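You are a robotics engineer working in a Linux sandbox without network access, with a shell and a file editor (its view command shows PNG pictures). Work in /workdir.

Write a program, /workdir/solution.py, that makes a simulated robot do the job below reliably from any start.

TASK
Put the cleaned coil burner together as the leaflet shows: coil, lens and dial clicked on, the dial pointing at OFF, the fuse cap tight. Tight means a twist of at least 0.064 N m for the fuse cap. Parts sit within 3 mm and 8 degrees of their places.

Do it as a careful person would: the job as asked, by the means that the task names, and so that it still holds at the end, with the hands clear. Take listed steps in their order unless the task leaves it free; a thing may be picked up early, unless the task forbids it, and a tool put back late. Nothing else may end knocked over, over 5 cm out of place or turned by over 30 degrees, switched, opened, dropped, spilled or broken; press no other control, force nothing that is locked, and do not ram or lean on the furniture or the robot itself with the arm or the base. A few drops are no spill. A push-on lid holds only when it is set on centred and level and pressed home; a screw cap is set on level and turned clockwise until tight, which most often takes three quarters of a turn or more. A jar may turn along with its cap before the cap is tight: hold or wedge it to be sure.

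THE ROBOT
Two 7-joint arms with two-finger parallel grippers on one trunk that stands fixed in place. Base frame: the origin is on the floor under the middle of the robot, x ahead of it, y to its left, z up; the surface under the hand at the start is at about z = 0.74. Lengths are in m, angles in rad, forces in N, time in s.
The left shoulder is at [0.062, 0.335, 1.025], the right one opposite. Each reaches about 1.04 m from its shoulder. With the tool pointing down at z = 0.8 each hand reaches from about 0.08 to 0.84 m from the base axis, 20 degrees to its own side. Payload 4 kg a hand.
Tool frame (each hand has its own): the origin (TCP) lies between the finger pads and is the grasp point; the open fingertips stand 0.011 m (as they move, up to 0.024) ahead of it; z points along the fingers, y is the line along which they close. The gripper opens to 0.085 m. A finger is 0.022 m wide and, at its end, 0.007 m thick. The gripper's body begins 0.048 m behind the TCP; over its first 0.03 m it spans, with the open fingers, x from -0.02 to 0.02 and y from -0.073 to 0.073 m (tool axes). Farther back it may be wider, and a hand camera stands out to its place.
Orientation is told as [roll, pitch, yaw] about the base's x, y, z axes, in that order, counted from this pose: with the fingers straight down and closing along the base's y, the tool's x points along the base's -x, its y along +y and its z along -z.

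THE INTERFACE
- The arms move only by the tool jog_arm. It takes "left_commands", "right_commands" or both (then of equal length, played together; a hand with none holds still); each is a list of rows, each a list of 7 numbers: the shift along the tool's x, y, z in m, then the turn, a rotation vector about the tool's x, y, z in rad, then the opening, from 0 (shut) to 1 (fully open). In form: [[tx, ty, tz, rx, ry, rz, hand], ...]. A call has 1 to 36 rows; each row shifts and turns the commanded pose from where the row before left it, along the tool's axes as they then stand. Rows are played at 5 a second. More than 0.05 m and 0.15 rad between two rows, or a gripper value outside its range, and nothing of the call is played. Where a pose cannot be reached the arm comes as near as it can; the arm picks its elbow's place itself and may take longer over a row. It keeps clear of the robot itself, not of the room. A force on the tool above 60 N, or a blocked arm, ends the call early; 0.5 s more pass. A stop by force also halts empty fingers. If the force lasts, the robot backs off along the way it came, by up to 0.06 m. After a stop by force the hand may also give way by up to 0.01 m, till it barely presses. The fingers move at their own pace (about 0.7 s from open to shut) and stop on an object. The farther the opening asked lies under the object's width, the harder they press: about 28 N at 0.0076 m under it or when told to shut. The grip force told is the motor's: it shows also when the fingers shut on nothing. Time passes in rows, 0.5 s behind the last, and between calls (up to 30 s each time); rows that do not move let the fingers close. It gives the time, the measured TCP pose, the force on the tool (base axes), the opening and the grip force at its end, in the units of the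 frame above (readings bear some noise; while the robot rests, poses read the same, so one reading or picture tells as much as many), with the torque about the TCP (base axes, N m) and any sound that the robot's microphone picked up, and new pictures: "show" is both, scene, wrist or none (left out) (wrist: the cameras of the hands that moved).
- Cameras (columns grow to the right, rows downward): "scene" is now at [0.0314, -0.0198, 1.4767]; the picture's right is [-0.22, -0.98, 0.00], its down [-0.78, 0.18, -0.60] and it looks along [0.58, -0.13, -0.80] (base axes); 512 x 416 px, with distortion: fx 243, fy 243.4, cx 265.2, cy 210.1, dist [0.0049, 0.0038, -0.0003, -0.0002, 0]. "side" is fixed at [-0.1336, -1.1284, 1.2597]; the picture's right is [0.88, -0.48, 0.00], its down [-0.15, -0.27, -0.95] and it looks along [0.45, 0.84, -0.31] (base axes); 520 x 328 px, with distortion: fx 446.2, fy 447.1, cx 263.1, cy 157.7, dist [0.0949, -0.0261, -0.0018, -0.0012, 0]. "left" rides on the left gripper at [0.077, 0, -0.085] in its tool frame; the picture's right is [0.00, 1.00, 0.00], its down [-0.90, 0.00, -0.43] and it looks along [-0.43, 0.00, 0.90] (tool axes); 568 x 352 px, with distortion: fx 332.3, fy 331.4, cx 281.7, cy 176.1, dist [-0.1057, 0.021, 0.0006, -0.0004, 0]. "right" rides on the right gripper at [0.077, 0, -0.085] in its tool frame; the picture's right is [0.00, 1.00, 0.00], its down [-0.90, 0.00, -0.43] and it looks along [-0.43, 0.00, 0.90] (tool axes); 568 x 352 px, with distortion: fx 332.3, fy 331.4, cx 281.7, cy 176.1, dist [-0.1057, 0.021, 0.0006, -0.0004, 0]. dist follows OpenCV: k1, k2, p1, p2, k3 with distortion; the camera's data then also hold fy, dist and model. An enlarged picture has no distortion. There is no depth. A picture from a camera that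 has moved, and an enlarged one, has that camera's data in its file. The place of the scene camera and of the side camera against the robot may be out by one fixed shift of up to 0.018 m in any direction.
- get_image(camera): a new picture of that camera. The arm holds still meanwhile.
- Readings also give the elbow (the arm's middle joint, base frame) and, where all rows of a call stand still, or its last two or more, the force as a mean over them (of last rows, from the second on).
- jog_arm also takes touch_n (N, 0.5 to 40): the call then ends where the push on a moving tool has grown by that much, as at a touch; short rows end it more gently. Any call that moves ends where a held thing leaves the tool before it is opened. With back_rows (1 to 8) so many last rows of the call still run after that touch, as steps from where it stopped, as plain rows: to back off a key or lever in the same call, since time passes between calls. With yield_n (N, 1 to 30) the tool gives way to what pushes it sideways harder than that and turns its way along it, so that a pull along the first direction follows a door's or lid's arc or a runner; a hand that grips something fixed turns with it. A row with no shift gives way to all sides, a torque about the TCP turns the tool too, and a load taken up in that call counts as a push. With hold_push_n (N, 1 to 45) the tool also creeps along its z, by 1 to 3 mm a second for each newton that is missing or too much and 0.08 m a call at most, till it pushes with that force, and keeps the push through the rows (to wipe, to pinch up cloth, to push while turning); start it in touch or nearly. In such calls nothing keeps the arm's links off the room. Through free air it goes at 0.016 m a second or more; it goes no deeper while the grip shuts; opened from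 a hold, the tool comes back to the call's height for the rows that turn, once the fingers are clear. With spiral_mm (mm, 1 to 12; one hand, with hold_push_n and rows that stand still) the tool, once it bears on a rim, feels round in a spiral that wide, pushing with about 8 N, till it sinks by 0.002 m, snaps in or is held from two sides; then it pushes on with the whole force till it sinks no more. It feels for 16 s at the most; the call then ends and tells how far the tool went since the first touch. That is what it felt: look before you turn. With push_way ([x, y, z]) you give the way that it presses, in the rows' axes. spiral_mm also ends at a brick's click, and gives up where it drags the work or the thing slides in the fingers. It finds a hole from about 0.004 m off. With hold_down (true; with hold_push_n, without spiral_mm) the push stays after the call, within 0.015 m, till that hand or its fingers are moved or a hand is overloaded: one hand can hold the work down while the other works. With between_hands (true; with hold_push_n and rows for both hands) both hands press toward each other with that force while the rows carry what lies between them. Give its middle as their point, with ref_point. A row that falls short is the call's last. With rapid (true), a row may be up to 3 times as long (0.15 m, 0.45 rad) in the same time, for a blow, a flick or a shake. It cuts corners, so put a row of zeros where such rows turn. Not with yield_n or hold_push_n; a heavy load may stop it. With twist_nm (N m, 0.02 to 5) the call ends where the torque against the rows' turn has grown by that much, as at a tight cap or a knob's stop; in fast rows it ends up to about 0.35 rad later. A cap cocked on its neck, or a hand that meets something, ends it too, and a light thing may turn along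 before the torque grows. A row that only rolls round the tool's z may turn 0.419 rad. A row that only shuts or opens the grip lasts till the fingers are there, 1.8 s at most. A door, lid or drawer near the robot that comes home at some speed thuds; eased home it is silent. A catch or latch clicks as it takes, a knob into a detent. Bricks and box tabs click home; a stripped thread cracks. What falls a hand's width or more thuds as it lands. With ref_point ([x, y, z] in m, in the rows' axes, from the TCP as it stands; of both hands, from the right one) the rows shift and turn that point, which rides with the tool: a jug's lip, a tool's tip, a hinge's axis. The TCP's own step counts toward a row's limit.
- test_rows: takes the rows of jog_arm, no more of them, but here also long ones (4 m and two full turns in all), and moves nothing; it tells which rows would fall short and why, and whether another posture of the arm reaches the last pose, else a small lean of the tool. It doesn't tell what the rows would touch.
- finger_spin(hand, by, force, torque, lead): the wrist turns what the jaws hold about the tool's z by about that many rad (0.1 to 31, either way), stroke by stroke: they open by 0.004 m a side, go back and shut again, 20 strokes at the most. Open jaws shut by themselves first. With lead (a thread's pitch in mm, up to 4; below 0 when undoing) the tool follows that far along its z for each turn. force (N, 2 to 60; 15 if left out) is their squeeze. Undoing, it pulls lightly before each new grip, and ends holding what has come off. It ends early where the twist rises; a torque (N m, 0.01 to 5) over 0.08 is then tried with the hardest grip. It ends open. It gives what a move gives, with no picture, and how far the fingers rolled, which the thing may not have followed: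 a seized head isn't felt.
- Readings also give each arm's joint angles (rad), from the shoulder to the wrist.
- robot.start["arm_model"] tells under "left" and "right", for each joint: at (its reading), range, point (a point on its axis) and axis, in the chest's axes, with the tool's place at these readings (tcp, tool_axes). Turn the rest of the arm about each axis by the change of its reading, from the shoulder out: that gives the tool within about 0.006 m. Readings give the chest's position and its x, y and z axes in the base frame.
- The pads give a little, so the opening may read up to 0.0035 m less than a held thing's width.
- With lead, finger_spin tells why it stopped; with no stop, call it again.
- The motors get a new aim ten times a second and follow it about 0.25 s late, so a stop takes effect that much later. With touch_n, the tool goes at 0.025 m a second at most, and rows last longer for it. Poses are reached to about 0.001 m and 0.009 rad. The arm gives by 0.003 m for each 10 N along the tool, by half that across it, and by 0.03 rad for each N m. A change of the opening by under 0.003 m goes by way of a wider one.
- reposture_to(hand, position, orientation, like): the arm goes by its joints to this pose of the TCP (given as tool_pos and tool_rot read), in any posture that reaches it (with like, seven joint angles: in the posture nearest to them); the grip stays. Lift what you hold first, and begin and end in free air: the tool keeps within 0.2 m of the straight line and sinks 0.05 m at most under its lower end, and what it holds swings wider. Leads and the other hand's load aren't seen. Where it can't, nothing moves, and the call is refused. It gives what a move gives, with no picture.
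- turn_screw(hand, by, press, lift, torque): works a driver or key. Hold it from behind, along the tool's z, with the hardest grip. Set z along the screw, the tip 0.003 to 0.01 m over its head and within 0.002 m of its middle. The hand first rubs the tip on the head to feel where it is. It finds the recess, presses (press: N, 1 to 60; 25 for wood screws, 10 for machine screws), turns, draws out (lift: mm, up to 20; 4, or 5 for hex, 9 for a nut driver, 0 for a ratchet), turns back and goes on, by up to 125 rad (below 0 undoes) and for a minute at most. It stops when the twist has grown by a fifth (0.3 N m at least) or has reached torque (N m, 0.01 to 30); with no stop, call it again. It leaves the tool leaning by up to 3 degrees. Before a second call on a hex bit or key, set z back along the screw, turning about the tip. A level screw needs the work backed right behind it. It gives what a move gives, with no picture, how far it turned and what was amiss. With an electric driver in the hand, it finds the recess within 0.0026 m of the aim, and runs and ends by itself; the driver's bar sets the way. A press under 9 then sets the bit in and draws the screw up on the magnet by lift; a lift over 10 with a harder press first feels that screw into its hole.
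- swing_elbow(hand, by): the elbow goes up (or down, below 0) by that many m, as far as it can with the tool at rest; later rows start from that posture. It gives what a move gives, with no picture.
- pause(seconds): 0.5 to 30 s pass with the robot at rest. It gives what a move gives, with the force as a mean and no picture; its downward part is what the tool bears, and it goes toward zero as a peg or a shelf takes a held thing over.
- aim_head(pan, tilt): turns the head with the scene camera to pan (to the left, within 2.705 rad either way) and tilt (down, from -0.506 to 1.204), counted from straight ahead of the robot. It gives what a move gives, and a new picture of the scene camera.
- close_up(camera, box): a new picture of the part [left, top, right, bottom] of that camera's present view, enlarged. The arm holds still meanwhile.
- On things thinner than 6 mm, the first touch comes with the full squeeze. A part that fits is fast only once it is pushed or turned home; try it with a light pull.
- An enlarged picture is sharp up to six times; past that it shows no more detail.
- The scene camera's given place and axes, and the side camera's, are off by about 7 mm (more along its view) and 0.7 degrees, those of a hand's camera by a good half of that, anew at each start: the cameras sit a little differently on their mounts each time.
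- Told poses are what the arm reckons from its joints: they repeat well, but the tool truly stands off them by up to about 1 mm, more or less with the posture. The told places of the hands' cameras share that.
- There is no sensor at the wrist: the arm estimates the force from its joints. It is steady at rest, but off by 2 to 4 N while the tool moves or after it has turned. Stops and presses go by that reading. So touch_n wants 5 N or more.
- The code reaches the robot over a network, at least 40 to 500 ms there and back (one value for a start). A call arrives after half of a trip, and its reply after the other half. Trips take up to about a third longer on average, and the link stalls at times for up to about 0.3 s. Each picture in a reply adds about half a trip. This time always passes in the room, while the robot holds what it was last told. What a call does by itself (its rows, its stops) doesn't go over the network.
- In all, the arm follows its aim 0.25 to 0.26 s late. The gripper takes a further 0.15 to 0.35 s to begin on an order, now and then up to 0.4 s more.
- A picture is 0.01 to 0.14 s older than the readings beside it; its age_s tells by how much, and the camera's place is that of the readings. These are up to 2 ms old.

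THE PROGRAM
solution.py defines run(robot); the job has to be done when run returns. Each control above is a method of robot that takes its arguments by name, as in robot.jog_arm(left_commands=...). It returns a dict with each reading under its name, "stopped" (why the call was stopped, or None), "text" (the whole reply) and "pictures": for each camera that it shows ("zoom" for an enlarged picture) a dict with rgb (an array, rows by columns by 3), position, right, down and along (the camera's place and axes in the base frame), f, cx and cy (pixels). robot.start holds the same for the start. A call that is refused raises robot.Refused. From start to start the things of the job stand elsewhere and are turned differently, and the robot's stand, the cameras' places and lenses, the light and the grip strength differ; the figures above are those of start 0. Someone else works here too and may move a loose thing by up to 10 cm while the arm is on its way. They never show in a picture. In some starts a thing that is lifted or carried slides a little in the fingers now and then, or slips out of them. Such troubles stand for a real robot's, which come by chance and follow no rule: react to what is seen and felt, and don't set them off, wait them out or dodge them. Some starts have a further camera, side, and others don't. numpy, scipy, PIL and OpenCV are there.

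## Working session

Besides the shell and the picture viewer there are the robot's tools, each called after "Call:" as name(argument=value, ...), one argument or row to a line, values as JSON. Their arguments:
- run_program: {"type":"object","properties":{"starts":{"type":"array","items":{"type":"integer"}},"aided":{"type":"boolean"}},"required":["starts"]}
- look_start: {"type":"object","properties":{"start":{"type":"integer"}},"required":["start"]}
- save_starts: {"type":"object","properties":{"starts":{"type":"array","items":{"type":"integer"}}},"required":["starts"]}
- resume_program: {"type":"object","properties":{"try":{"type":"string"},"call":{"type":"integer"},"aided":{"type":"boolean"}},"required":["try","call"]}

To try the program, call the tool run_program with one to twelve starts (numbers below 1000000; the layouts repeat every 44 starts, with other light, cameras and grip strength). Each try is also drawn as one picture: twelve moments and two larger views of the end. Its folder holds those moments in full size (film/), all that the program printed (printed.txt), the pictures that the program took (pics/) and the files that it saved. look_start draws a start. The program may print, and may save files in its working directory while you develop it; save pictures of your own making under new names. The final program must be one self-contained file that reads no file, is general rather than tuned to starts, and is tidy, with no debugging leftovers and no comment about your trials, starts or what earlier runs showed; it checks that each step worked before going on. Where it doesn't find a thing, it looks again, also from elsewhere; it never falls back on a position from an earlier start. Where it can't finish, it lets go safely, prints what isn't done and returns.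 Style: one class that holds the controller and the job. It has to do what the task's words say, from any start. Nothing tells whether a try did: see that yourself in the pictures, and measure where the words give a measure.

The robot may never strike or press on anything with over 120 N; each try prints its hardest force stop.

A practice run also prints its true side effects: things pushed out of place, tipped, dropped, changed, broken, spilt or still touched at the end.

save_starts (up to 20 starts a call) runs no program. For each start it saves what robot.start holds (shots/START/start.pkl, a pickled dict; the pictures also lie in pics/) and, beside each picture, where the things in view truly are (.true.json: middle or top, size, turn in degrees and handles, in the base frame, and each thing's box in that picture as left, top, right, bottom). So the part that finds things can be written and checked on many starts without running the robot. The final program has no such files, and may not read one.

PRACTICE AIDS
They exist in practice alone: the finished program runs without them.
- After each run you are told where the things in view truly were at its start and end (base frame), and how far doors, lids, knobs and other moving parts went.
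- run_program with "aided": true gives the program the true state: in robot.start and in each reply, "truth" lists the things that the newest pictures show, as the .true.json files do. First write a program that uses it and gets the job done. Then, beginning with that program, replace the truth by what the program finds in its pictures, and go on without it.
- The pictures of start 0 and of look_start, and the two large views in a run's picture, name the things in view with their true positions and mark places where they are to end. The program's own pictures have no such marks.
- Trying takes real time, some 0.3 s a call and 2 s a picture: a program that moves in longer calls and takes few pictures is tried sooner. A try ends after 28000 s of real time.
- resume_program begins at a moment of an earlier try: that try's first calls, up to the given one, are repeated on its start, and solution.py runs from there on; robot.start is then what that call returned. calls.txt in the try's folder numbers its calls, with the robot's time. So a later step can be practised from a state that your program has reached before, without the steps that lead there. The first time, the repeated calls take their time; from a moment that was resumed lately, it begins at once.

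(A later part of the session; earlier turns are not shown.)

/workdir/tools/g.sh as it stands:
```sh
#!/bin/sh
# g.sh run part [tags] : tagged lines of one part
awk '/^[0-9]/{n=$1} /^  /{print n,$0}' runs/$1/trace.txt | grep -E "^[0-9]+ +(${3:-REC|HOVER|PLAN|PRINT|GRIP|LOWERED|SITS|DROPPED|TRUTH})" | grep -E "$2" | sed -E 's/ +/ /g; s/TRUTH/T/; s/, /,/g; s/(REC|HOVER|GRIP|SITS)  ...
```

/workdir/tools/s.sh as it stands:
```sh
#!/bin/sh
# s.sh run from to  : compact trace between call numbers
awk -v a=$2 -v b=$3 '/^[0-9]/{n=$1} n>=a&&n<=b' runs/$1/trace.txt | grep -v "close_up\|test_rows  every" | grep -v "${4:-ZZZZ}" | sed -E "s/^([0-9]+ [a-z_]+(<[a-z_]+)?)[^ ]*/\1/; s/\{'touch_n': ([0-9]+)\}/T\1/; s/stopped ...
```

Call:
run_program(
  starts=[14,15,16,17,18,19,55,47],
  aided=true,
)

```text
start 14: the program ran to its end; ended at 739 s after 374 calls; force stops 0; side effects: none; picture: runs/021_start14/film.png
truly, at the start (base frame, m): drip bowl middle [0.341, 0.236, 0.759], turned -44.0 degrees; trim ring middle [0.521, 0.254, 0.755], turned -90.0 degrees; fuse middle [0.331, -0.081, 0.766], turned -90.0 degrees; crumb tray middle [0.406, -0.178, 0.762], turned -90.0 degrees; heating coil middle [0.531, -0.171, 0.76], turned 27.0 degrees; heat dial middle [0.333, 0.054, 0.76], turned -35.0 degrees; lamp lens middle [0.299, 0.126, 0.757], turned -55.0 degrees; fuse cap middle [0.255, 0.04, 0.751], turned 86.0 degrees; yellow shaker middle [0.661, 0.339, 0.766], turned -90.0 degrees; white cruet middle [0.666, 0.269, 0.778], turned -50.0 degrees; coil burner middle [0.502, 0.054, 0.784], turned -90.0 degrees; green teacup middle [0.674, 0.189, 0.773], turned -90.0 degrees; blue napkin middle [0.594, 0.504, 0.761], its own corners [[0.541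, 0.618, 0.741], [0.585, 0.514, 0.741], [0.635, 0.408, 0.741], [0.639, 0.56, 0.742]], 21% lying open; bamboo board middle [0.451, 0.054, 0.752], turned -90.0 degrees; dinner tray middle [0.394, 0.534, 0.749], turned -90.0 degrees; sesame tin middle [0.556, -0.31, 0.759], turned -82.0 degrees
truly, at the end (base frame, m): drip bowl middle [0.527, 0.053, 0.787], turned -66.0 degrees; trim ring middle [0.526, 0.053, 0.805], turned -112.0 degrees; fuse middle [0.425, 0.0, 0.816], turned -90.0 degrees; crumb tray middle [0.526, 0.021, 0.773], turned -90.0 degrees; heating coil middle [0.524, 0.053, 0.808], turned -90.0 degrees; heat dial middle [0.425, 0.054, 0.811], turned -89.0 degrees; lamp lens middle [0.425, 0.108, 0.808], turned -54.0 degrees; fuse cap middle [0.425, 0.0, 0.823], turned 171.0 degrees; mirin flask middle [0.391, -0.355, 0.756], turned -94.0 degrees; tamari flask middle [0.316, -0.355, 0.756], turned -87.0 degrees; starch packet middle [0.471, -0.353, 0.758], turned -85.0 degrees; dinner tray middle [0.394, 0.534, 0.749], turned -90.0 degrees; brown carton left bottom flap middle [0.336, -0.525, 0.748], turned to 0.0 degrees (shut 90.0, open 0.0); brown carton left wall middle [0.416, -0.525, 0.748], turned to 2.0 degrees (shut 90.0, open 0.0); ginger tin middle [0.561, -0.39, 0.76], turned -102.0 degrees; brown carton front bottom flap middle [0.332, -0.555, 0.742], turned to 0.0 degrees (shut 90.0, open 0.0)
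truly, parts that move: brown carton left bottom flap turns from 90 (shut) to 0 (open) degrees: 0 at the start, 0 to 0 on the way, 0 at the end; brown carton left wall turns from 90 (shut) to 0 (open) degrees: 2 at the start, 2 to 2 on the way, 2 at the end; brown carton front bottom flap turns from 90 (shut) to 0 (open) degrees: 0 at the start, 0 to 0 on the way, 0 at the end
The lamp lens: it no longer lies where it was seen.
The burner is assembled.

start 15: the program ran to its end; ended at 692 s after 351 calls; force stops 0; side effects: none; picture: runs/021_start15/film.png
truly, at the start (base frame, m): drip bowl middle [0.28, 0.188, 0.759], turned 45.0 degrees; trim ring middle [0.471, 0.204, 0.755], turned -90.0 degrees; crumb tray middle [0.274, -0.22, 0.762], turned 17.0 degrees; heating coil middle [0.518, -0.244, 0.76], turned 118.0 degrees; heat dial middle [0.214, 0.01, 0.75], turned -28.0 degrees; lamp lens middle [0.237, 0.057, 0.757], turned 60.0 degrees; fuse cap middle [0.246, -0.061, 0.763], turned 33.0 degrees; coil burner middle [0.452, 0.004, 0.784], turned -90.0 degrees; bamboo board middle [0.401, 0.004, 0.752], turned -90.0 degrees; green teacup middle [0.624, 0.139, 0.773], turned -90.0 degrees; white cruet middle [0.616, 0.219, 0.778], turned -50.0 degrees; yellow shaker middle [0.611, 0.289, 0.766], turned -90.0 degrees; sesame tin middle [0.506, -0.36, 0.759], turned -82.0 degrees; starch packet middle [0.421, -0.403, 0.758], turned -85.0 degrees; mirin flask middle [0.341, -0.405, 0.756], turned -94.0 degrees; tamari flask middle [0.266, -0.405, 0.756], turned -87.0 degrees
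truly, at the end (base frame, m): drip bowl middle [0.476, 0.004, 0.787], turned 44.0 degrees; trim ring middle [0.476, 0.004, 0.805], turned -115.0 degrees; crumb tray middle [0.476, -0.029, 0.773], turned -90.0 degrees; heating coil middle [0.474, 0.003, 0.808], turned -90.0 degrees; heat dial middle [0.375, 0.004, 0.811], turned -90.0 degrees; lamp lens middle [0.375, 0.058, 0.808], turned 81.0 degrees; fuse cap middle [0.375, -0.05, 0.823], turned 34.0 degrees; mirin flask middle [0.341, -0.405, 0.756], turned -94.0 degrees; starch packet middle [0.421, -0.403, 0.758], turned -85.0 degrees; tamari flask middle [0.266, -0.405, 0.756], turned -87.0 degrees; dinner tray middle [0.344, 0.484, 0.749], turned -90.0 degrees; sesame tin middle [0.506, -0.36, 0.759], turned -82.0 degrees; ginger tin middle [0.511, -0.44, 0.76], turned -102.0 degrees; blue napkin middle [0.544, 0.454, 0.761], its own corners [[0.491, 0.568, 0.741], [0.535, 0.464, 0.741], [0.585, 0.358, 0.741], [0.589, 0.51, 0.742]], 21% lying open; brown carton left wall middle [0.366, -0.575, 0.748], turned to 2.0 degrees (shut 90.0, open 0.0); brown carton left bottom flap middle [0.286, -0.575, 0.748], turned to 0.0 degrees (shut 90.0, open 0.0)
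truly, parts that move: brown carton left wall turns from 90 (shut) to 0 (open) degrees: 2 at the start, 2 to 2 on the way, 2 at the end; brown carton left bottom flap turns from 90 (shut) to 0 (open) degrees: 0 at the start, 0 to 0 on the way, 0 at the end; brown carton left top flap turns from 90 (shut) to 0 (open) degrees: 0 at the start, 0 to 0 on the way, 0 at the end
The trim ring: stopped in row 12 (left hand): the held thing left the tool; the commanded pose is now the measured one.
The fuse cap: it no longer lies where it was seen.
The burner is assembled.

start 16: the program ran to its end; ended at 553 s after 307 calls; force stops 0; side effects: none; picture: runs/021_start16/film.png
truly, at the start (base frame, m): drip bowl middle [0.257, 0.156, 0.759], turned 97.0 degrees; trim ring middle [0.459, 0.192, 0.755], turned 83.0 degrees; fuse middle [0.281, -0.181, 0.766], turned -90.0 degrees; crumb tray middle [0.344, -0.276, 0.762], turned 87.0 degrees; heating coil middle [0.488, -0.265, 0.76], turned 68.0 degrees; heat dial middle [0.213, -0.005, 0.75], turned -44.0 degrees; lamp lens middle [0.385, 0.064, 0.757], turned 117.0 degrees; fuse cap middle [0.198, -0.063, 0.751], turned 94.0 degrees; sesame tin middle [0.506, -0.41, 0.759], turned -82.0 degrees; starch packet middle [0.421, -0.453, 0.758], turned -85.0 degrees; coil burner middle [0.452, -0.046, 0.784], turned -90.0 degrees; mirin flask middle [0.341, -0.455, 0.756], turned -94.0 degrees; white cruet middle [0.616, 0.169, 0.778], turned -50.0 degrees; ginger tin middle [0.511, -0.49, 0.76], turned -102.0 degrees; green teacup middle [0.624, 0.089, 0.773], turned -90.0 degrees; yellow shaker middle [0.611, 0.239, 0.766], turned -90.0 degrees
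truly, at the end (base frame, m): drip bowl middle [0.477, -0.046, 0.787], turned 97.0 degrees; trim ring middle [0.475, -0.046, 0.805], turned 60.0 degrees; fuse middle [0.375, -0.101, 0.816], turned -90.0 degrees; crumb tray middle [0.477, -0.079, 0.773], turned -90.0 degrees; heating coil middle [0.474, -0.047, 0.808], turned -90.0 degrees; heat dial middle [0.375, -0.046, 0.811], turned -90.0 degrees; lamp lens middle [0.375, 0.008, 0.808], turned 120.0 degrees; fuse cap middle [0.375, -0.1, 0.823], turned -100.0 degrees; mirin flask middle [0.341, -0.455, 0.756], turned -94.0 degrees; starch packet middle [0.421, -0.453, 0.758], turned -85.0 degrees; dinner tray middle [0.344, 0.434, 0.749], turned -90.0 degrees; tamari flask middle [0.266, -0.455, 0.756], turned -87.0 degrees; sesame tin middle [0.506, -0.41, 0.759], turned -82.0 degrees; ginger tin middle [0.511, -0.49, 0.76], turned -102.0 degrees; blue napkin middle [0.544, 0.404, 0.761], its own corners [[0.491, 0.518, 0.741], [0.535, 0.414, 0.741], [0.585, 0.308, 0.741], [0.589, 0.46, 0.742]], 21% lying open; brown carton left wall middle [0.366, -0.625, 0.748], turned to 2.0 degrees (shut 90.0, open 0.0)
truly, parts that move: brown carton left wall turns from 90 (shut) to 0 (open) degrees: 2 at the start, 2 to 2 on the way, 2 at the end
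The crumb tray: it no longer lies where it was seen.
The burner is assembled.

start 17: the program ran to its end; ended at 624 s after 285 calls; force stops 0; side effects: none; picture: runs/021_start17/film.png
truly, at the start (base frame, m): drip bowl middle [0.41, 0.136, 0.759], turned 11.0 degrees; trim ring middle [0.571, 0.154, 0.755], turned -90.0 degrees; fuse middle [0.381, -0.181, 0.766], turned -90.0 degrees; crumb tray middle [0.42, -0.291, 0.762], turned 167.0 degrees; heating coil middle [0.594, -0.208, 0.76], turned 3.0 degrees; heat dial middle [0.368, -0.036, 0.76], turned 90.0 degrees; lamp lens middle [0.343, 0.031, 0.757], turned 118.0 degrees; fuse cap middle [0.481, -0.155, 0.763], turned -147.0 degrees; sesame tin middle [0.606, -0.41, 0.759], turned -82.0 degrees; starch packet middle [0.521, -0.453, 0.758], turned -85.0 degrees; mirin flask middle [0.441, -0.455, 0.756], turned -94.0 degrees; ginger tin middle [0.611, -0.49, 0.76], turned -102.0 degrees; tamari flask middle [0.366, -0.455, 0.756], turned -87.0 degrees; coil burner middle [0.552, -0.046, 0.784], turned -90.0 degrees; bamboo board middle [0.501, -0.046, 0.752], turned -90.0 degrees; brown carton left top flap middle [0.546, -0.625, 0.748], turned to 0.0 degrees (shut 90.0, open 0.0)
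truly, at the end (base frame, m): drip bowl middle [0.576, -0.046, 0.787], turned 11.0 degrees; trim ring middle [0.575, -0.045, 0.805], turned -112.0 degrees; fuse middle [0.475, -0.099, 0.816], turned -90.0 degrees; crumb tray middle [0.576, -0.079, 0.773], turned -90.0 degrees; heating coil middle [0.574, -0.047, 0.808], turned -91.0 degrees; heat dial middle [0.475, -0.045, 0.811], turned -90.0 degrees; lamp lens middle [0.475, 0.009, 0.808], turned 117.0 degrees; fuse cap middle [0.475, -0.099, 0.823], turned -143.0 degrees; tamari flask middle [0.366, -0.455, 0.756], turned -87.0 degrees; mirin flask middle [0.441, -0.455, 0.756], turned -94.0 degrees; dinner tray middle [0.444, 0.434, 0.749], turned -90.0 degrees; starch packet middle [0.521, -0.453, 0.758], turned -85.0 degrees; sesame tin middle [0.606, -0.41, 0.759], turned -82.0 degrees; brown carton left bottom flap middle [0.386, -0.625, 0.748], turned to 0.0 degrees (shut 90.0, open 0.0); ginger tin middle [0.611, -0.49, 0.76], turned -102.0 degrees; brown carton left wall middle [0.466, -0.625, 0.748], turned to 2.0 degrees (shut 90.0, open 0.0)
truly, parts that move: brown carton left top flap turns from 90 (shut) to 0 (open) degrees: 0 at the start, 0 to 0 on the way, 0 at the end; brown carton left bottom flap turns from 90 (shut) to 0 (open) degrees: 0 at the start, 0 to 0 on the way, 0 at the end; brown carton left wall turns from 90 (shut) to 0 (open) degrees: 2 at the start, 2 to 2 on the way, 2 at the end
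The burner is assembled.

start 18: the program ran to its end; ended at 525 s after 283 calls; force stops 0; side effects: none; picture: runs/021_start18/film.png
truly, at the start (base frame, m): drip bowl middle [0.352, 0.284, 0.759], turned 25.0 degrees; trim ring middle [0.542, 0.228, 0.755], turned -176.0 degrees; fuse middle [0.331, -0.081, 0.766], turned -90.0 degrees; crumb tray middle [0.387, -0.206, 0.762], turned 78.0 degrees; heating coil middle [0.543, -0.161, 0.76], turned -104.0 degrees; heat dial middle [0.276, 0.091, 0.756], turned 8.0 degrees; lamp lens middle [0.289, 0.142, 0.757], turned -173.0 degrees; fuse cap middle [0.321, -0.043, 0.763], turned 27.0 degrees; white cruet middle [0.666, 0.269, 0.778], turned -50.0 degrees; yellow shaker middle [0.661, 0.339, 0.766], turned -90.0 degrees; dinner tray middle [0.394, 0.534, 0.749], turned -90.0 degrees; coil burner middle [0.502, 0.054, 0.784], turned -90.0 degrees; green teacup middle [0.674, 0.189, 0.773], turned -90.0 degrees; blue napkin middle [0.594, 0.504, 0.761], its own corners [[0.541, 0.618, 0.741], [0.585, 0.514, 0.741], [0.635, 0.408, 0.741], [0.639, 0.56, 0.742]], 21% lying open; sesame tin middle [0.556, -0.31, 0.759], turned -82.0 degrees; bamboo board middle [0.451, 0.054, 0.752], turned -90.0 degrees
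truly, at the end (base frame, m): drip bowl middle [0.527, 0.053, 0.787], turned 2.0 degrees; trim ring middle [0.526, 0.053, 0.805], turned 161.0 degrees; fuse middle [0.425, 0.0, 0.816], turned -90.0 degrees; crumb tray middle [0.525, 0.021, 0.773], turned -90.0 degrees; heating coil middle [0.524, 0.053, 0.808], turned -91.0 degrees; heat dial middle [0.425, 0.054, 0.811], turned -89.0 degrees; lamp lens middle [0.425, 0.108, 0.808], turned -174.0 degrees; fuse cap middle [0.425, 0.0, 0.823], turned 29.0 degrees; mirin flask middle [0.391, -0.355, 0.756], turned -94.0 degrees; tamari flask middle [0.316, -0.355, 0.756], turned -87.0 degrees; starch packet middle [0.471, -0.353, 0.758], turned -85.0 degrees; dinner tray middle [0.394, 0.534, 0.749], turned -90.0 degrees; brown carton left bottom flap middle [0.336, -0.525, 0.748], turned to 0.0 degrees (shut 90.0, open 0.0); brown carton left wall middle [0.416, -0.525, 0.748], turned to 2.0 degrees (shut 90.0, open 0.0); ginger tin middle [0.561, -0.39, 0.76], turned -102.0 degrees; brown carton front bottom flap middle [0.332, -0.555, 0.742], turned to 0.0 degrees (shut 90.0, open 0.0)
truly, parts that move: brown carton left bottom flap turns from 90 (shut) to 0 (open) degrees: 0 at the start, 0 to 0 on the way, 0 at the end; brown carton left wall turns from 90 (shut) to 0 (open) degrees: 2 at the start, 2 to 2 on the way, 2 at the end; brown carton front bottom flap turns from 90 (shut) to 0 (open) degrees: 0 at the start, 0 to 0 on the way, 0 at the end
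The burner is assembled.

start 19: the program ran to its end; ended at 672 s after 308 calls; force stops 0; side effects: none; picture: runs/021_start19/film.png
truly, at the start (base frame, m): drip bowl middle [0.426, 0.276, 0.759], turned -163.0 degrees; trim ring middle [0.621, 0.304, 0.755], turned -90.0 degrees; fuse middle [0.431, -0.031, 0.766], turned -90.0 degrees; crumb tray middle [0.452, -0.126, 0.762], turned 44.0 degrees; heating coil middle [0.645, -0.098, 0.76], turned -60.0 degrees; heat dial middle [0.373, 0.136, 0.755], turned -108.0 degrees; lamp lens middle [0.431, 0.174, 0.757], turned -90.0 degrees; fuse cap middle [0.459, 0.048, 0.763], turned -114.0 degrees; coil burner middle [0.602, 0.104, 0.784], turned -90.0 degrees; bamboo board middle [0.551, 0.104, 0.752], turned -90.0 degrees; white cruet middle [0.766, 0.319, 0.778], turned -50.0 degrees; dinner tray middle [0.494, 0.584, 0.749], turned -90.0 degrees; yellow shaker middle [0.761, 0.389, 0.766], turned -90.0 degrees; green teacup middle [0.774, 0.239, 0.773], turned -90.0 degrees; mirin flask middle [0.491, -0.305, 0.756], turned -94.0 degrees; tamari flask middle [0.416, -0.305, 0.756], turned -87.0 degrees
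truly, at the end (base frame, m): drip bowl middle [0.627, 0.103, 0.787], turned 175.0 degrees; trim ring middle [0.627, 0.104, 0.805], turned -112.0 degrees; fuse middle [0.525, 0.05, 0.816], turned -67.0 degrees; crumb tray middle [0.627, 0.07, 0.773], turned -90.0 degrees; heating coil middle [0.624, 0.103, 0.808], turned -90.0 degrees; heat dial middle [0.525, 0.104, 0.811], turned -90.0 degrees; lamp lens middle [0.525, 0.158, 0.808], turned -90.0 degrees; fuse cap middle [0.525, 0.05, 0.823], turned -116.0 degrees; tamari flask middle [0.416, -0.305, 0.756], turned -87.0 degrees; brown carton left bottom flap middle [0.436, -0.475, 0.748], turned to 0.0 degrees (shut 90.0, open 0.0); mirin flask middle [0.491, -0.305, 0.756], turned -94.0 degrees; brown carton front bottom flap middle [0.432, -0.505, 0.742], turned to 0.0 degrees (shut 90.0, open 0.0); brown carton left wall middle [0.516, -0.475, 0.748], turned to 2.0 degrees (shut 90.0, open 0.0); starch packet middle [0.571, -0.303, 0.758], turned -85.0 degrees; brown carton middle [0.516, -0.505, 0.742], turned -90.0 degrees; dinner tray middle [0.494, 0.584, 0.749], turned -90.0 degrees
truly, parts that move: brown carton left bottom flap turns from 90 (shut) to 0 (open) degrees: 0 at the start, 0 to 0 on the way, 0 at the end; brown carton front bottom flap turns from 90 (shut) to 0 (open) degrees: 0 at the start, 0 to 0 on the way, 0 at the end; brown carton left wall turns from 90 (shut) to 0 (open) degrees: 2 at the start, 2 to 2 on the way, 2 at the end; brown carton left top flap turns from 90 (shut) to 0 (open) degrees: 0 at the start, 0 to 0 on the way, 0 at the end
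The trim ring: stopped in row 10 (left hand): the held thing left the tool; the commanded pose is now the measured one.
The burner is assembled.

start 55: the program ran to its end; ended at 533 s after 311 calls; force stops 0; side effects: none; picture: runs/021_start55/film.png
truly, at the start (base frame, m): drip bowl middle [0.361, 0.201, 0.759], turned 20.0 degrees; trim ring middle [0.574, 0.175, 0.755], turned -107.0 degrees; fuse middle [0.381, -0.181, 0.766], turned -90.0 degrees; crumb tray middle [0.456, -0.278, 0.762], turned -90.0 degrees; heating coil middle [0.616, -0.225, 0.76], turned -69.0 degrees; heat dial middle [0.314, -0.061, 0.75], turned 21.0 degrees; lamp lens middle [0.316, -0.015, 0.747], turned 79.0 degrees; fuse cap middle [0.315, -0.165, 0.753], turned 71.0 degrees; coil burner middle [0.552, -0.046, 0.784], turned -90.0 degrees; bamboo board middle [0.501, -0.046, 0.752], turned -90.0 degrees; mirin flask middle [0.441, -0.455, 0.756], turned -94.0 degrees; tamari flask middle [0.366, -0.455, 0.756], turned -87.0 degrees; white cruet middle [0.716, 0.169, 0.778], turned -50.0 degrees; dinner tray middle [0.444, 0.434, 0.749], turned -90.0 degrees; yellow shaker middle [0.711, 0.239, 0.766], turned -90.0 degrees; starch packet middle [0.521, -0.453, 0.758], turned -85.0 degrees
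truly, at the end (base frame, m): drip bowl middle [0.576, -0.046, 0.787], turned -2.0 degrees; trim ring middle [0.575, -0.045, 0.805], turned -129.0 degrees; fuse middle [0.474, -0.1, 0.816], turned -90.0 degrees; crumb tray middle [0.576, -0.079, 0.773], turned -90.0 degrees; heating coil middle [0.574, -0.047, 0.808], turned -90.0 degrees; heat dial middle [0.475, -0.046, 0.811], turned -91.0 degrees; lamp lens middle [0.475, 0.008, 0.808], turned 58.0 degrees; fuse cap middle [0.475, -0.1, 0.823], turned 72.0 degrees; tamari flask middle [0.366, -0.455, 0.756], turned -87.0 degrees; mirin flask middle [0.441, -0.455, 0.756], turned -94.0 degrees; dinner tray middle [0.444, 0.434, 0.749], turned -90.0 degrees; starch packet middle [0.521, -0.453, 0.758], turned -85.0 degrees; sesame tin middle [0.606, -0.41, 0.759], turned -82.0 degrees; brown carton left bottom flap middle [0.386, -0.625, 0.748], turned to 0.0 degrees (shut 90.0, open 0.0); ginger tin middle [0.611, -0.49, 0.76], turned -102.0 degrees; brown carton left wall middle [0.466, -0.625, 0.748], turned to 2.0 degrees (shut 90.0, open 0.0)
truly, parts that move: brown carton left bottom flap turns from 90 (shut) to 0 (open) degrees: 0 at the start, 0 to 0 on the way, 0 at the end; brown carton left wall turns from 90 (shut) to 0 (open) degrees: 2 at the start, 2 to 2 on the way, 2 at the end
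The heat dial: the fingers met something on their way down.
The heat dial: the fingers met something on their way down.
The burner is assembled.

start 47: the program ran to its end; ended at 523 s after 301 calls; force stops 0; side effects: none; picture: runs/021_start47/film.png
truly, at the start (base frame, m): drip bowl middle [0.37, 0.296, 0.759], turned -177.0 degrees; trim ring middle [0.537, 0.276, 0.755], turned 94.0 degrees; fuse middle [0.331, -0.081, 0.766], turned -90.0 degrees; crumb tray middle [0.354, -0.2, 0.762], turned 35.0 degrees; heating coil middle [0.54, -0.128, 0.76], turned 5.0 degrees; heat dial middle [0.29, 0.04, 0.76], turned 80.0 degrees; lamp lens middle [0.3, 0.162, 0.757], turned 37.0 degrees; fuse cap middle [0.34, 0.021, 0.763], turned 82.0 degrees; coil burner middle [0.502, 0.054, 0.784], turned -90.0 degrees; white cruet middle [0.666, 0.269, 0.778], turned -50.0 degrees; yellow shaker middle [0.661, 0.339, 0.766], turned -90.0 degrees; bamboo board middle [0.451, 0.054, 0.752], turned -90.0 degrees; green teacup middle [0.674, 0.189, 0.773], turned -90.0 degrees; sesame tin middle [0.556, -0.31, 0.759], turned -82.0 degrees; dinner tray middle [0.394, 0.534, 0.749], turned -90.0 degrees; blue napkin middle [0.594, 0.504, 0.761], its own corners [[0.541, 0.618, 0.741], [0.585, 0.514, 0.741], [0.635, 0.408, 0.741], [0.639, 0.56, 0.742]], 21% lying open
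truly, at the end (base frame, m): drip bowl middle [0.527, 0.054, 0.787], turned 161.0 degrees; trim ring middle [0.526, 0.053, 0.805], turned 71.0 degrees; fuse middle [0.424, 0.0, 0.816], turned -90.0 degrees; crumb tray middle [0.526, 0.021, 0.773], turned -90.0 degrees; heating coil middle [0.524, 0.053, 0.808], turned -90.0 degrees; heat dial middle [0.425, 0.054, 0.811], turned -90.0 degrees; lamp lens middle [0.425, 0.108, 0.808], turned 37.0 degrees; fuse cap middle [0.425, 0.0, 0.823], turned 84.0 degrees; mirin flask middle [0.391, -0.355, 0.756], turned -94.0 degrees; tamari flask middle [0.316, -0.355, 0.756], turned -87.0 degrees; starch packet middle [0.471, -0.353, 0.758], turned -85.0 degrees; dinner tray middle [0.394, 0.534, 0.749], turned -90.0 degrees; brown carton left bottom flap middle [0.336, -0.525, 0.748], turned to 0.0 degrees (shut 90.0, open 0.0); brown carton left wall middle [0.416, -0.525, 0.748], turned to 2.0 degrees (shut 90.0, open 0.0); ginger tin middle [0.561, -0.39, 0.76], turned -102.0 degrees; brown carton front bottom flap middle [0.332, -0.555, 0.742], turned to 0.0 degrees (shut 90.0, open 0.0)
truly, parts that move: brown carton left bottom flap turns from 90 (shut) to 0 (open) degrees: 0 at the start, 0 to 0 on the way, 0 at the end; brown carton left wall turns from 90 (shut) to 0 (open) degrees: 2 at the start, 2 to 2 on the way, 2 at the end; brown carton front bottom flap turns from 90 (shut) to 0 (open) degrees: 0 at the start, 0 to 0 on the way, 0 at the end; brown carton left top flap turns from 90 (shut) to 0 (open) degrees: 0 at the start, 0 to 0 on the way, 0 at the end
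The burner is assembled.
```

```bash
cd /workdir; for r in 020_start10 021_start{14,15,16,17,18,19,55,47}; do echo == $r; W=260 tools/g.sh $r '.' 'PRINT|FINAL|CRASH|CAL' | grep -v "is assembled"; tools/g.sh $r . PUSH | awk '{printf "%s ", $6$7$8$9$10$11}'; echo; done
```

```text
== 020_start10
14 CAL left 0.89 [ 3.75 4.52 -2.87 0.41 -0.7 -6.85]
20 CAL left 0.85 [ 3.69 4.54 -2.69 0.46 1.7 -6.75]
26 CAL left 0.95 [ 3.51 4.57 -2.46 0.73 0.74 -6.39]
95 CAL right 1.00 [-1.01 0.14 3.55 -2.65 -3.1 2.98]
283 FINAL bowl(-1.0 1.0 0.5 t0) ring(-1.0 0.0 0.5 t0) coil(-0.3 -1.2 -0.2 t0 h0) tray(1.0 0.0 0.2 t0 h0) dial(0.0 0.0 -0.4 t0 h-1) lens(0.0 -0.0 -0.8 t0) fuse(0.0 -1.0 0.0 t0) cap(0.1 0.0 -0.5 t0) elbow 0.33
[-0.0.]0.54off4.7err(-0.4 [0.0.]0.54off4.7err(0.5 [0.130.01]0.54off4.7err(0.3 [-0.-0.01]0.53off4.7err(0.3 [0.130.08]0.54off4.7err(-0.5 
== 021_start14
14 CAL left 0.88 [ 0.98 3.66 0.65 8.95 -1.15 0.66]
20 CAL left 0.88 [ 0.97 3.67 0.54 8.24 -4.87 0.53]
26 CAL left 0.97 [ 0.96 3.67 0.57 8.91 -4.39 1.17]
96 CAL right 0.99 [ 8.81 -1.67 -9.49 0.7 -4.18 -2.45]
202 PRINT The lens: it no longer lies where it was seen.
374 FINAL bowl(-1.0 1.0 0.5 t0) ring(0.0 1.0 0.5 t0) coil(-0.3 -1.2 -0.2 t0 h0) tray(0.0 0.0 0.2 t0 h0) dial(0.0 0.0 -0.4 t0 h-1) lens(0.0 0.0 -0.8 t0) fuse(0.0 0.0 0.0 t0) cap(0.1 0.0 -0.5 t0) elbow 0.29
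[-0.02-0.05]0.60off0.8err(1.4 [0.0.]0.59off0.8err(0.8 [-0.03-0.27]0.60off0.8err(0.3 [-0.0.07]0.61off0.9err(0.7 [0.110.47]0.58off1.0err(0.7 
== 021_start15
14 CAL left 0.91 [ 4.86 -1.25 0.58 -3.1 0.47 7.09]
20 CAL left 0.80 [ 4.75 -1.23 0.65 -3.86 -2.62 7.38]
26 CAL left 0.97 [ 4.75 -1.23 0.73 -2.92 -0.23 7.47]
73 PRINT The ring: stopped in row 12 (left hand): the held thing left the tool; the commanded pose is now the measured one.
113 CAL right 0.99 [ 3.01 -1.88 -1.3 -0.25 -0.27 -6.1 ]
298 PRINT The fuse cap: it no longer lies where it was seen.
351 FINAL bowl(0.0 -0.0 0.5 t0) ring(0.0 0.0 0.5 t0) coil(-0.3 -1.2 -0.2 t0 h0) tray(0.0 0.0 0.2 t0 h0) dial(0.0 0.0 -0.4 t0 h0) lens(0.0 -0.0 -0.8 t0) fuse(0.0 -1.0 0.0 t0) cap(0.1 0.0 -0.5 t0) elbow 0.39
[-0.010.09]0.80off1.9err(0.7 [0.01-0.]0.81off [0.010.07]0.79off1.9err(0.6 [0.020.02]0.81off1.8err(-0.0 [-0.1-0.04]0.79off1.8err(0.8 
== 021_start16
14 CAL right 0.99 [ 2. 2.7 5.62 -0.68 -2.15 2.45]
33 CAL left 0.95 [-0.41 -3.77 -2.51 0.59 -0.12 1.75]
119 PRINT The tray: it no longer lies where it was seen.
307 FINAL bowl(-1.0 0.0 0.5 t0) ring(1.0 0.0 0.5 t0) coil(-0.3 -1.2 -0.2 t0 h0) tray(-1.0 -0.0 0.2 t0 h0) dial(0.0 0.0 -0.4 t0 h0) lens(0.0 0.0 -0.8 t0) fuse(0.0 1.0 0.0 t0) cap(0.1 0.0 -0.5 t0) elbow 0.38
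[0.-0.02]0.46off2.9 [0.0.01]0.45off2.8err(0.5 [0.-0.02]0.45off2.9 [-0.01-0.]0.47off2.9 [-0.13-0.02]0.45off2.8err(0.0 
== 021_start17
14 CAL right 0.98 [ 2. 2.43 -4.41 -0.81 1.66 -0.35]
33 CAL left 0.91 [ 0.17 -0.91 1.02 -0.85 2.31 -3.11]
39 CAL left 0.80 [ 0.2 -0.91 0.97 -0.32 1.7 -3.21]
45 CAL left 0.94 [ 0.23 -0.91 0.79 -0.63 -2.28 -3.27]
285 FINAL bowl(0.0 0.0 0.5 t0) ring(1.0 -1.0 0.5 t0) coil(-0.3 -1.2 -0.2 t0 h1) tray(0.0 -0.0 0.2 t0 h0) dial(0.0 -1.0 -0.4 t0 h0) lens(0.0 -1.0 -0.8 t0) fuse(0.0 -1.0 0.0 t0) cap(0.1 -1.0 -0.5 t0) elbow 0.38
[0.010.]0.55off0.2 [-0.-0.]0.57off0.2err(0.7 [-0.12-0.4]0.56off0.2 [0.020.12]0.53off0.2err(0.3 [0.-0.03]0.53off0.3 
== 021_start18
14 CAL left 0.87 [-3.09 1.16 3.64 -0.34 1.72 1.68]
20 CAL left 0.85 [-3.19 1.12 3.8 -1.16 2.11 0.34]
26 CAL left 0.98 [-3.15 1.17 3.67 0.11 -0.57 2.45]
94 CAL right 0.99 [ 0.99 1.65 6.29 -3.21 0.13 -2.13]
283 FINAL bowl(-1.0 1.0 0.5 t0) ring(0.0 1.0 0.5 t0) coil(-0.3 -1.2 -0.2 t0 h1) tray(1.0 0.0 0.2 t0 h0) dial(0.0 0.0 -0.4 t0 h-1) lens(0.0 0.0 -0.8 t0) fuse(0.0 0.0 0.0 t0) cap(0.1 0.0 -0.5 t0) elbow 0.30
[0.-0.01]0.70off0.2 [-0.1-0.01]0.71off0.2err(1.0 [-0.02-0.01]0.70off0.2err(0.1 [-0.02-0.01]0.70off0.2err(0.9 [0.010.04]0.72off0.2err(0.6 
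== 021_start19
14 CAL left 0.86 [ 0.28 0.58 0.75 1.28 0.89 -4.21]
20 CAL left 0.94 [ 0.37 0.53 0.6 -0.25 -0.13 -6.42]
68 PRINT The ring: stopped in row 10 (left hand): the held thing left the tool; the commanded pose is now the measured one.
105 CAL right 0.98 [-0.74 1.16 -4.97 2.18 0.62 -6.23]
308 FINAL bowl(-1.0 1.0 0.5 t0) ring(-1.0 0.0 0.5 t0) coil(-0.3 -1.2 -0.2 t0 h0) tray(-1.0 1.0 0.2 t0 h0) dial(0.0 0.0 -0.4 t0 h0) lens(0.0 0.0 -0.8 t0) fuse(0.0 -0.0 0.0 t0) cap(0.1 -0.0 -0.5 t0) elbow 0.23
[0.01-0.02]0.64off0.7 [-0.0.01]0.64off0.7err(-0.3 [-0.0.]0.64off0.7err(-0.6 [0.-0.01]0.65off0.7 [-0.-0.04]0.65off0.7err(-0.4 
== 021_start55
14 CAL right 0.99 [-2.49 3.56 4.1 -2.69 -0.86 0.29]
33 CAL left 0.91 [-0.83 -3.4 2.2 0.58 -4.97 -4.74]
39 CAL left 0.84 [-0.85 -3.4 2.14 -0.24 -8.28 -5.59]
45 CAL left 0.98 [-0.75 -3.39 1.97 0.7 -8.71 -4.9 ]
172 PRINT The dial: the fingers met something on their way down.
187 PRINT The dial: the fingers met something on their way down.
311 FINAL bowl(0.0 0.0 0.5 t0) ring(1.0 -1.0 0.5 t0) coil(-0.3 -1.2 -0.2 t0 h0) tray(0.0 -0.0 0.2 t0 h0) dial(0.0 0.0 -0.4 t0 h1) lens(0.0 0.0 -0.8 t0) fuse(1.0 0.0 0.0 t0) cap(0.1 0.0 -0.5 t0) elbow 0.38
[-0.080.]0.63off0.1 [0.01-0.1]0.63off [-0.010.14]0.63off0.2err(0.1 [-0.09-0.03]0.64off0.1err(-0.0 [-0.1-0.06]0.62off0.2err(0.3 
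== 021_start47
14 CAL left 0.88 [-0.77 1.64 1.69 0.86 4.07 -9.05]
20 CAL left 0.83 [-0.79 1.64 1.69 1.38 3.32 -8.49]
26 CAL left 0.95 [-0.85 1.66 1.74 1.12 1.49 -8.12]
97 CAL right 0.99 [-3.95 0.02 0.23 -8.43 -2.39 2.86]
301 FINAL bowl(-1.0 -0.0 0.5 t0) ring(0.0 1.0 0.5 t0) coil(-0.3 -1.2 -0.2 t0 h0) tray(0.0 0.0 0.2 t0 h0) dial(0.0 0.0 -0.4 t0 h0) lens(0.0 0.0 -0.8 t0) fuse(1.0 0.0 0.0 t0) cap(0.1 0.0 -0.5 t0) elbow 0.29
[0.0.]0.86off0.5err(0.2 [-0.-0.]0.86off0.5err(-0.2 [0.07-0.02]0.85off0.5 [0.020.02]0.84off0.5err(0.2 [-0.-0.01]0.83off0.5err(0.2 
```

```bash
cd /workdir && W=200 tools/s.sh 021_start55 160 215 'CAND\|look_at\|use<\|park' 
```

```text
  BURN 161 0.90 err(0.0 0.7 0.5 t0 h-0)
  SITS 162 crumb tray True 1.00 [-0.2 -0.2 -0.8 h-0.3 t0.2] seat err(-0.1 0.6 0.7 t0 h-0)
  REC 165 heat dial [314.0 -60.5 740.5 h110.9 t0.0] 0.96 err(0.0 0.5 0.3 t0 h-0) 0.6s
  PLAN heat dial right cost 0.62 seat True yaw -1.60 tilt 0.00 yaw 2.75 tilt 0.00 2.4s
167 hover<pick t227.4 r [313.8,-60.4,849.8] [-0.005,0.0,-1.597] F [0.4,1.1,2.0] o 0.0433 0.0  
168 advance<hover t230.6 r [314.3,-59.9,793.6] [-0.003,0.0,-1.597] F [-0.3,-0.9,0.3] o 0.0433 0.2 T11 
169 sight_part<pick t231.3 r [314.5,-59.8,793.8] [-0.003,0.0,-1.597] F [-0.7,-0.9,0.4] o 0.0433 0.0  
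  HOVER 170 heat dial t0 0.86 err(0.4 0.2 0.3 t0 h-0) 0.1s
171 align<pick t232.7 r [314.0,-61.2,793.5] [-0.003,0.0,-1.597] F [-0.7,-0.3,-0.2] o 0.0433 0.1  
172 advance<pick t234.9 r [314.7,-61.1,772.0] [0.007,0.002,-1.599] F [0.0,-1.9,8.4] o 0.0437 1.7 T11 
  PRINT The heat dial: the fingers met something on their way down.
173 set_jaw<release t235.7 r [314.6,-61.1,772.0] [0.007,0.002,-1.599] F [-0.3,-1.8,8.3] o 0.0437 0.7  
174 release<let_go t237.6 r [314.1,-61.7,898.4] [0.0,0.002,-1.597] F [-0.9,-0.3,-0.5] o 0.0433 0.1  
  REC 177 burner [552.4 -44.5 750.4 h-0.2 t0.0] 0.85 err(0.4 1.5 0.4 t0 h-0) 0.8s
  REC 180 heat dial [314.2 -60.2 740.4 h110.5 t0.0] 0.91 err(0.2 0.8 0.2 t0 h-1) 0.4s
  PLAN heat dial right cost 0.84 seat True yaw 1.54 tilt 0.00 yaw -0.40 tilt 0.00 3.5s
182 hover<pick t253.4 r [314.5,-58.6,850.1] [0.002,-0.002,1.534] F [-1.4,0.1,0.3] o 0.0437 0.0  
183 advance<hover t256.6 r [314.1,-59.6,794.3] [0.002,-0.002,1.536] F [1.5,-0.6,-0.6] o 0.0437 0.0 T11 
184 sight_part<pick t257.3 r [314.0,-59.6,794.3] [0.002,-0.002,1.536] F [1.6,-0.5,-0.8] o 0.0437 0.1  
  HOVER 185 heat dial t0 0.89 err(0.6 0.6 0.2 t0 h0) 0.1s
186 align<pick t258.7 r [315.0,-60.4,793.3] [0.002,-0.002,1.536] F [0.4,-0.4,-0.9] o 0.0437 0.1  
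187 advance<pick t260.9 r [315.3,-59.8,772.0] [-0.005,-0.003,1.534] F [1.2,-1.3,7.2] o 0.044 0.9 T11 
  PRINT The heat dial: the fingers met something on their way down.
188 set_jaw<release t261.7 r [315.1,-59.8,772.0] [-0.007,-0.004,1.534] F [1.0,-1.5,7.0] o 0.044 1.1  
189 release<let_go t263.6 r [315.6,-60.1,897.0] [0.0,-0.003,1.536] F [-0.2,1.1,-1.0] o 0.0437 0.1  
  REC 192 burner [552.0 -44.7 750.5 h-0.1 t0.0] 0.81 err(-0.0 1.3 0.5 t0 h-0) 0.8s
  REC 195 heat dial [314.1 -60.1 740.5 h110.9 t0.0] 0.95 err(0.1 0.9 0.3 t0 h-0) 0.4s
  PLAN heat dial right cost 1.02 seat True yaw -1.60 tilt 0.45 yaw 2.75 tilt 0.45 3.7s
197 hover<pick t281.1 r [315.2,-51.8,849.8] [-0.004,-0.445,-1.594] F [0.1,-1.4,0.2] o 0.0437 0.0  
198 advance<hover t284.0 r [313.5,-54.0,796.0] [-0.004,-0.445,-1.594] F [-0.2,3.5,1.1] o 0.0437 0.1 T11 
199 align<hover t285.2 r [314.8,-52.1,796.1] [0.007,-0.454,-1.608] F [-0.4,2.0,-0.5] o 0.0437 0.1  
200 sight_part<pick t286.0 r [314.8,-52.3,796.1] [0.007,-0.454,-1.608] F [-0.2,1.6,-0.1] o 0.0437 0.1  
  HOVER 201 heat dial t0 0.93 err(0.1 0.6 0.3 t0 h-1) 0.1s
202 advance<pick t288.5 r [315.1,-52.5,774.2] [0.014,-0.453,-1.609] F [1.1,-1.4,6.9] o 0.044 0.6 T11 
   T heat dial [0.318,-0.061,0.75] 19.0 0 [0.74,0.76]
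203 set_jaw<pick t290.1 r [317.7,-51.5,775.8] [0.019,-0.454,-1.611] F [3.8,1.3,7.0] o 0.0314 28.7  
   T heat dial [0.473,-0.046,0.833] -92.0 1 [0.823,0.843]
204 carry_to<lower_on t294.7 r [482.0,-49.3,859.0] [0.026,-0.462,2.729] F [1.3,1.0,-1.9] o 0.0314 28.7  
  GRIP 205 heat dial 0.86/0.88 [-0.0,0.1,-0.6,2.0,-21.6,13.5] err(1.0 -0.2 1.5 t1 h1)
   T heat dial [0.473,-0.045,0.84] -91.0 1 [0.83,0.851]
206 align<carry_to t296.6 r [482.0,-47.5,866.5] [0.016,-0.439,2.754] F [1.2,-1.0,-2.1] o 0.0314 28.8  
   T heat dial [0.474,-0.045,0.826] -91.0 1 [0.816,0.837]
207 advance<carry_to t297.9 r [482.4,-47.4,852.8] [0.016,-0.439,2.754] F [-0.7,1.6,0.3] o 0.0314 28.4 T11 
208 lower_on<try_to_fit t299.3 r [482.3,-47.5,853.6] [0.012,-0.431,2.745] F [0.2,1.7,-1.2] o 0.0314 28.9  
  BURN 209 0.80 err(0.7 0.6 0.7 t0 h-0)
  GRIP 210 heat dial 0.82/0.82 [0.1,0.1,-0.1,0.4,-3.8,3.5] err(0.9 0.4 1.5 t1 h0)
211 align<lower_on t301.2 r [483.3,-47.1,853.6] [0.012,-0.431,2.756] F [0.8,0.8,0.4] o 0.0314 28.5  
   T heat dial [0.475,-0.046,0.827] -91.0 1 [0.816,0.837]
212 align<lower_on t302.4 r [483.1,-48.6,853.2] [0.012,-0.431,2.756] F [0.3,2.2,1.6] o 0.0314 29.2  
   T heat dial [0.475,-0.046,0.811] -91.0 0 [0.801,0.821]
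213 advance<lower_on t305.4 r [483.6,-48.4,836.9] [0.012,-0.433,2.758] F [1.0,-1.5,8.0] o 0.0314 28.8 T11 ['heard: snap']
  LOWERED heat dial [-76.6 -0.4 51.4 h0.3 t0.2] snap True
214 set_jaw<release t307.0 r [483.5,-48.4,836.9] [0.012,-0.433,2.756] F [-0.1,-0.4,-1.4] o 0.0392 0.0  
215 release<try_to_fit t308.5 r [482.1,-48.5,895.4] [0.009,-0.424,2.758] F [0.1,-1.0,-1.1] o 0.0392 0.1  
```

```bash
cd /workdir && W=200 tools/s.sh 021_start15 64 100 'CAND\|look_at\|use<\|park' | cut -c1-170; echo; W=200 tools/s.sh 021_start19 60 72 'CAND\|look_at\|use<\|park' | cut -c1-170
```

```text
  REC 65 trim ring [471.1 204.0 750.1 h-0.0 t0.0] 0.98 err(0.1 -0.0 0.6 t0) 0.2s
  PLAN trim ring left cost 0.07 seat True yaw 1.57 tilt 0.00 yaw 1.18 tilt 0.00 2.6s
67 hover<pick t120.4 l [538.1,203.6,849.6] [0.0,0.0,1.566] F [-1.8,0.2,0.4] o 0.0232 0.0  
68 advance<hover t123.5 l [537.8,203.3,796.3] [-0.002,0.0,1.566] F [0.2,1.4,0.4] o 0.0232 0.0 T11 
69 sight_part<pick t124.4 l [538.0,203.3,796.6] [-0.002,0.002,1.566] F [0.6,1.2,0.3] o 0.0232 0.1  
  HOVER 70 trim ring t0 0.98 err(-0.3 -0.1 0.6 t0) 0.1s
71 advance<pick t126.8 l [538.0,203.2,778.3] [-0.002,0.0,1.566] F [-0.1,-0.3,-0.3] o 0.0232 0.1 T11 
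72 set_jaw<pick t128.2 l [537.9,203.3,778.2] [-0.002,0.0,1.566] F [-0.4,-0.5,-0.8] o 0.0128 19.9  
   T trim ring [0.483,0.137,0.784] -95.0 23 [0.748,0.819]
73 carry_to<lower_on t131.2 l [537.4,106.6,859.6] [-0.002,0.0,1.405] F [-2.3,-0.7,-0.9] o 0.0 14.3  ['r12 the held thing left the tool; the commanded pose is now the meas
  LOWERED trim ring [19.3 114.1 81.4 h-99.1 t0.0] snap False
  PRINT The trim ring: r12 the held thing left the tool; the commanded pose is now the measured one.
74 set_jaw<release t132.6 l [538.5,108.9,858.9] [-0.003,-0.002,1.408] F [-0.3,-1.2,-0.9] o 0.008 0.0  
75 release<let_go t133.9 l [538.2,108.4,900.8] [-0.003,0.0,1.408] F [-1.5,-0.2,-2.3] o 0.008 0.1  
  REC 78 burner [451.9 4.1 749.6 h-0.1 t0.0] 0.82 err(-0.1 0.2 -0.4 t0 h-0) 0.8s
  REC 81 trim ring [483.3 134.1 778.5 h-0.0 t23.2] 0.88 err(0.3 -0.7 -0.4 t23) 0.6s
  PLAN trim ring left cost 0.10 seat True yaw 1.57 tilt 0.40 yaw 1.18 tilt 0.00 3.5s
83 hover<pick t150.7 l [417.2,144.8,848.3] [-0.001,0.407,1.576] F [0.4,-1.5,1.8] o 0.0237 0.2  
84 advance<hover t151.9 l [415.9,145.9,846.0] [-0.002,0.405,1.578] F [-0.8,-0.1,-2.0] o 0.0237 0.1 T11 
85 sight_part<pick t152.8 l [416.0,145.9,846.2] [-0.004,0.405,1.578] F [-1.2,-0.1,-2.1] o 0.0237 0.0  
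  HOVER 86 trim ring t23 0.86 err(0.1 -0.8 -0.1 t23) 0.1s
87 advance<pick t156.4 l [415.7,145.5,803.3] [-0.002,0.405,1.578] F [-0.1,0.5,1.3] o 0.0237 0.0 T11 
   T trim ring [0.483,0.139,0.783] -93.0 23 [0.748,0.819]
88 set_jaw<pick t157.8 l [415.8,145.5,803.4] [-0.002,0.405,1.578] F [-0.1,0.3,2.0] o 0.0128 19.7  
   T trim ring [0.477,0.007,0.836] -115.0 1 [0.829,0.842]
89 carry_to<lower_on t160.7 l [414.3,31.0,857.2] [-0.005,0.004,1.181] F [-1.3,3.0,-1.2] o 0.0128 19.6  
  GRIP 90 trim ring 0.79/0.79 [-2.0,0.2,-0.5,2.6,-8.2,0.6] err(-0.4 -0.8 0.1 t1)
   T trim ring [0.476,0.004,0.835] -115.0 1 [0.829,0.841]
91 align<carry_to t162.8 l [413.9,28.7,856.1] [-0.005,0.005,1.181] F [-0.3,3.1,-0.7] o 0.0128 19.5  
   T trim ring [0.476,0.004,0.818] -115.0 1 [0.812,0.825]
92 advance<carry_to t164.5 l [414.1,28.6,839.6] [-0.005,0.004,1.181] F [-0.6,-0.8,0.3] o 0.0128 19.9 T11 
93 lower_on<try_to_fit t166.0 l [414.0,28.7,839.1] [-0.005,0.005,1.181] F [-0.5,-0.8,-0.3] o 0.0128 19.6  
  BURN 94 0.94 err(-0.2 -0.5 0.4 t0 h-0)
  GRIP 95 trim ring 0.79/0.81 [-0.1,-0.0,0.2,1.8,0.4,0.4] err(0.3 -0.4 0.2 t1)
96 align<lower_on t168.7 l [413.2,28.5,840.5] [0.002,0.016,1.182] F [-0.6,-0.8,-0.7] o 0.0128 19.7  
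97 align<lower_on t170.0 l [414.1,28.3,839.9] [-0.002,0.005,1.183] F [-0.6,-1.0,-0.8] o 0.0128 20.2  
   T trim ring [0.476,0.003,0.809] -115.0 0 [0.803,0.815]
98 advance<lower_on t172.6 l [414.2,27.6,830.2] [-0.002,0.004,1.183] F [-1.6,1.2,1.2] o 0.0128 20.0 T11 ["r9 TOUCH"]
99 advance<lower_on t174.3 l [414.1,27.5,830.2] [-0.004,0.002,1.183] F [1.1,0.1,0.7] o 0.0128 19.9 T11 ["r5 TOUCH"]
  LOWERED trim ring [24.5 -0.5 53.0 h67.5 t0.4] snap False
   T trim ring [0.476,0.004,0.805] -115.0 0 [0.8,0.811]
100 set_jaw<release t176.0 l [414.1,27.5,830.1] [-0.004,0.002,1.183] F [1.6,-0.7,0.3] o 0.0211 0.0  

  REC 60 trim ring [620.8 304.2 750.4 h0.0 t0.0] 1.00 err(-0.1 0.2 0.9 t0) 0.2s
  PLAN trim ring left cost 0.07 seat True yaw 1.57 tilt 0.00 yaw 1.18 tilt 0.00 3.1s
62 hover<pick t133.6 l [553.2,304.0,850.8] [0.002,-0.004,1.58] F [0.5,-1.3,0.7] o 0.0241 0.2  
63 advance<hover t137.1 l [553.6,304.2,796.0] [0.002,-0.004,1.58] F [-0.4,-0.7,0.4] o 0.0235 0.1 T11 
64 sight_part<pick t138.1 l [553.8,304.2,796.3] [0.002,-0.004,1.58] F [-0.2,-0.2,0.6] o 0.0235 0.0  
  HOVER 65 trim ring t0 0.98 err(-0.2 0.3 0.9 t0) 0.1s
66 advance<pick t140.9 l [554.2,304.5,778.1] [0.002,-0.004,1.58] F [0.1,0.1,-1.0] o 0.0235 0.2 T11 
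67 set_jaw<pick t142.7 l [554.2,304.5,778.1] [0.002,-0.004,1.58] F [0.2,0.8,-0.9] o 0.0129 31.0  
   T trim ring [0.604,0.247,0.782] -89.0 21 [0.75,0.814]
68 carry_to<lower_on t145.6 l [557.5,234.0,858.8] [0.005,-0.004,1.42] F [0.3,0.3,-0.4] o 0.0 24.5  ['r10 the held thing left the tool; the commanded pose is now the measu
  LOWERED trim ring [21.7 118.9 80.5 h80.8 t0.2] snap False
  PRINT The trim ring: r10 the held thing left the tool; the commanded pose is now the measured one.
69 set_jaw<release t147.3 l [557.6,236.0,858.7] [0.005,-0.004,1.424] F [0.2,1.2,-1.2] o 0.0082 0.1  
70 release<let_go t148.8 l [557.7,236.8,900.4] [0.004,-0.004,1.424] F [-0.3,0.9,-2.8] o 0.0082 0.0  
```

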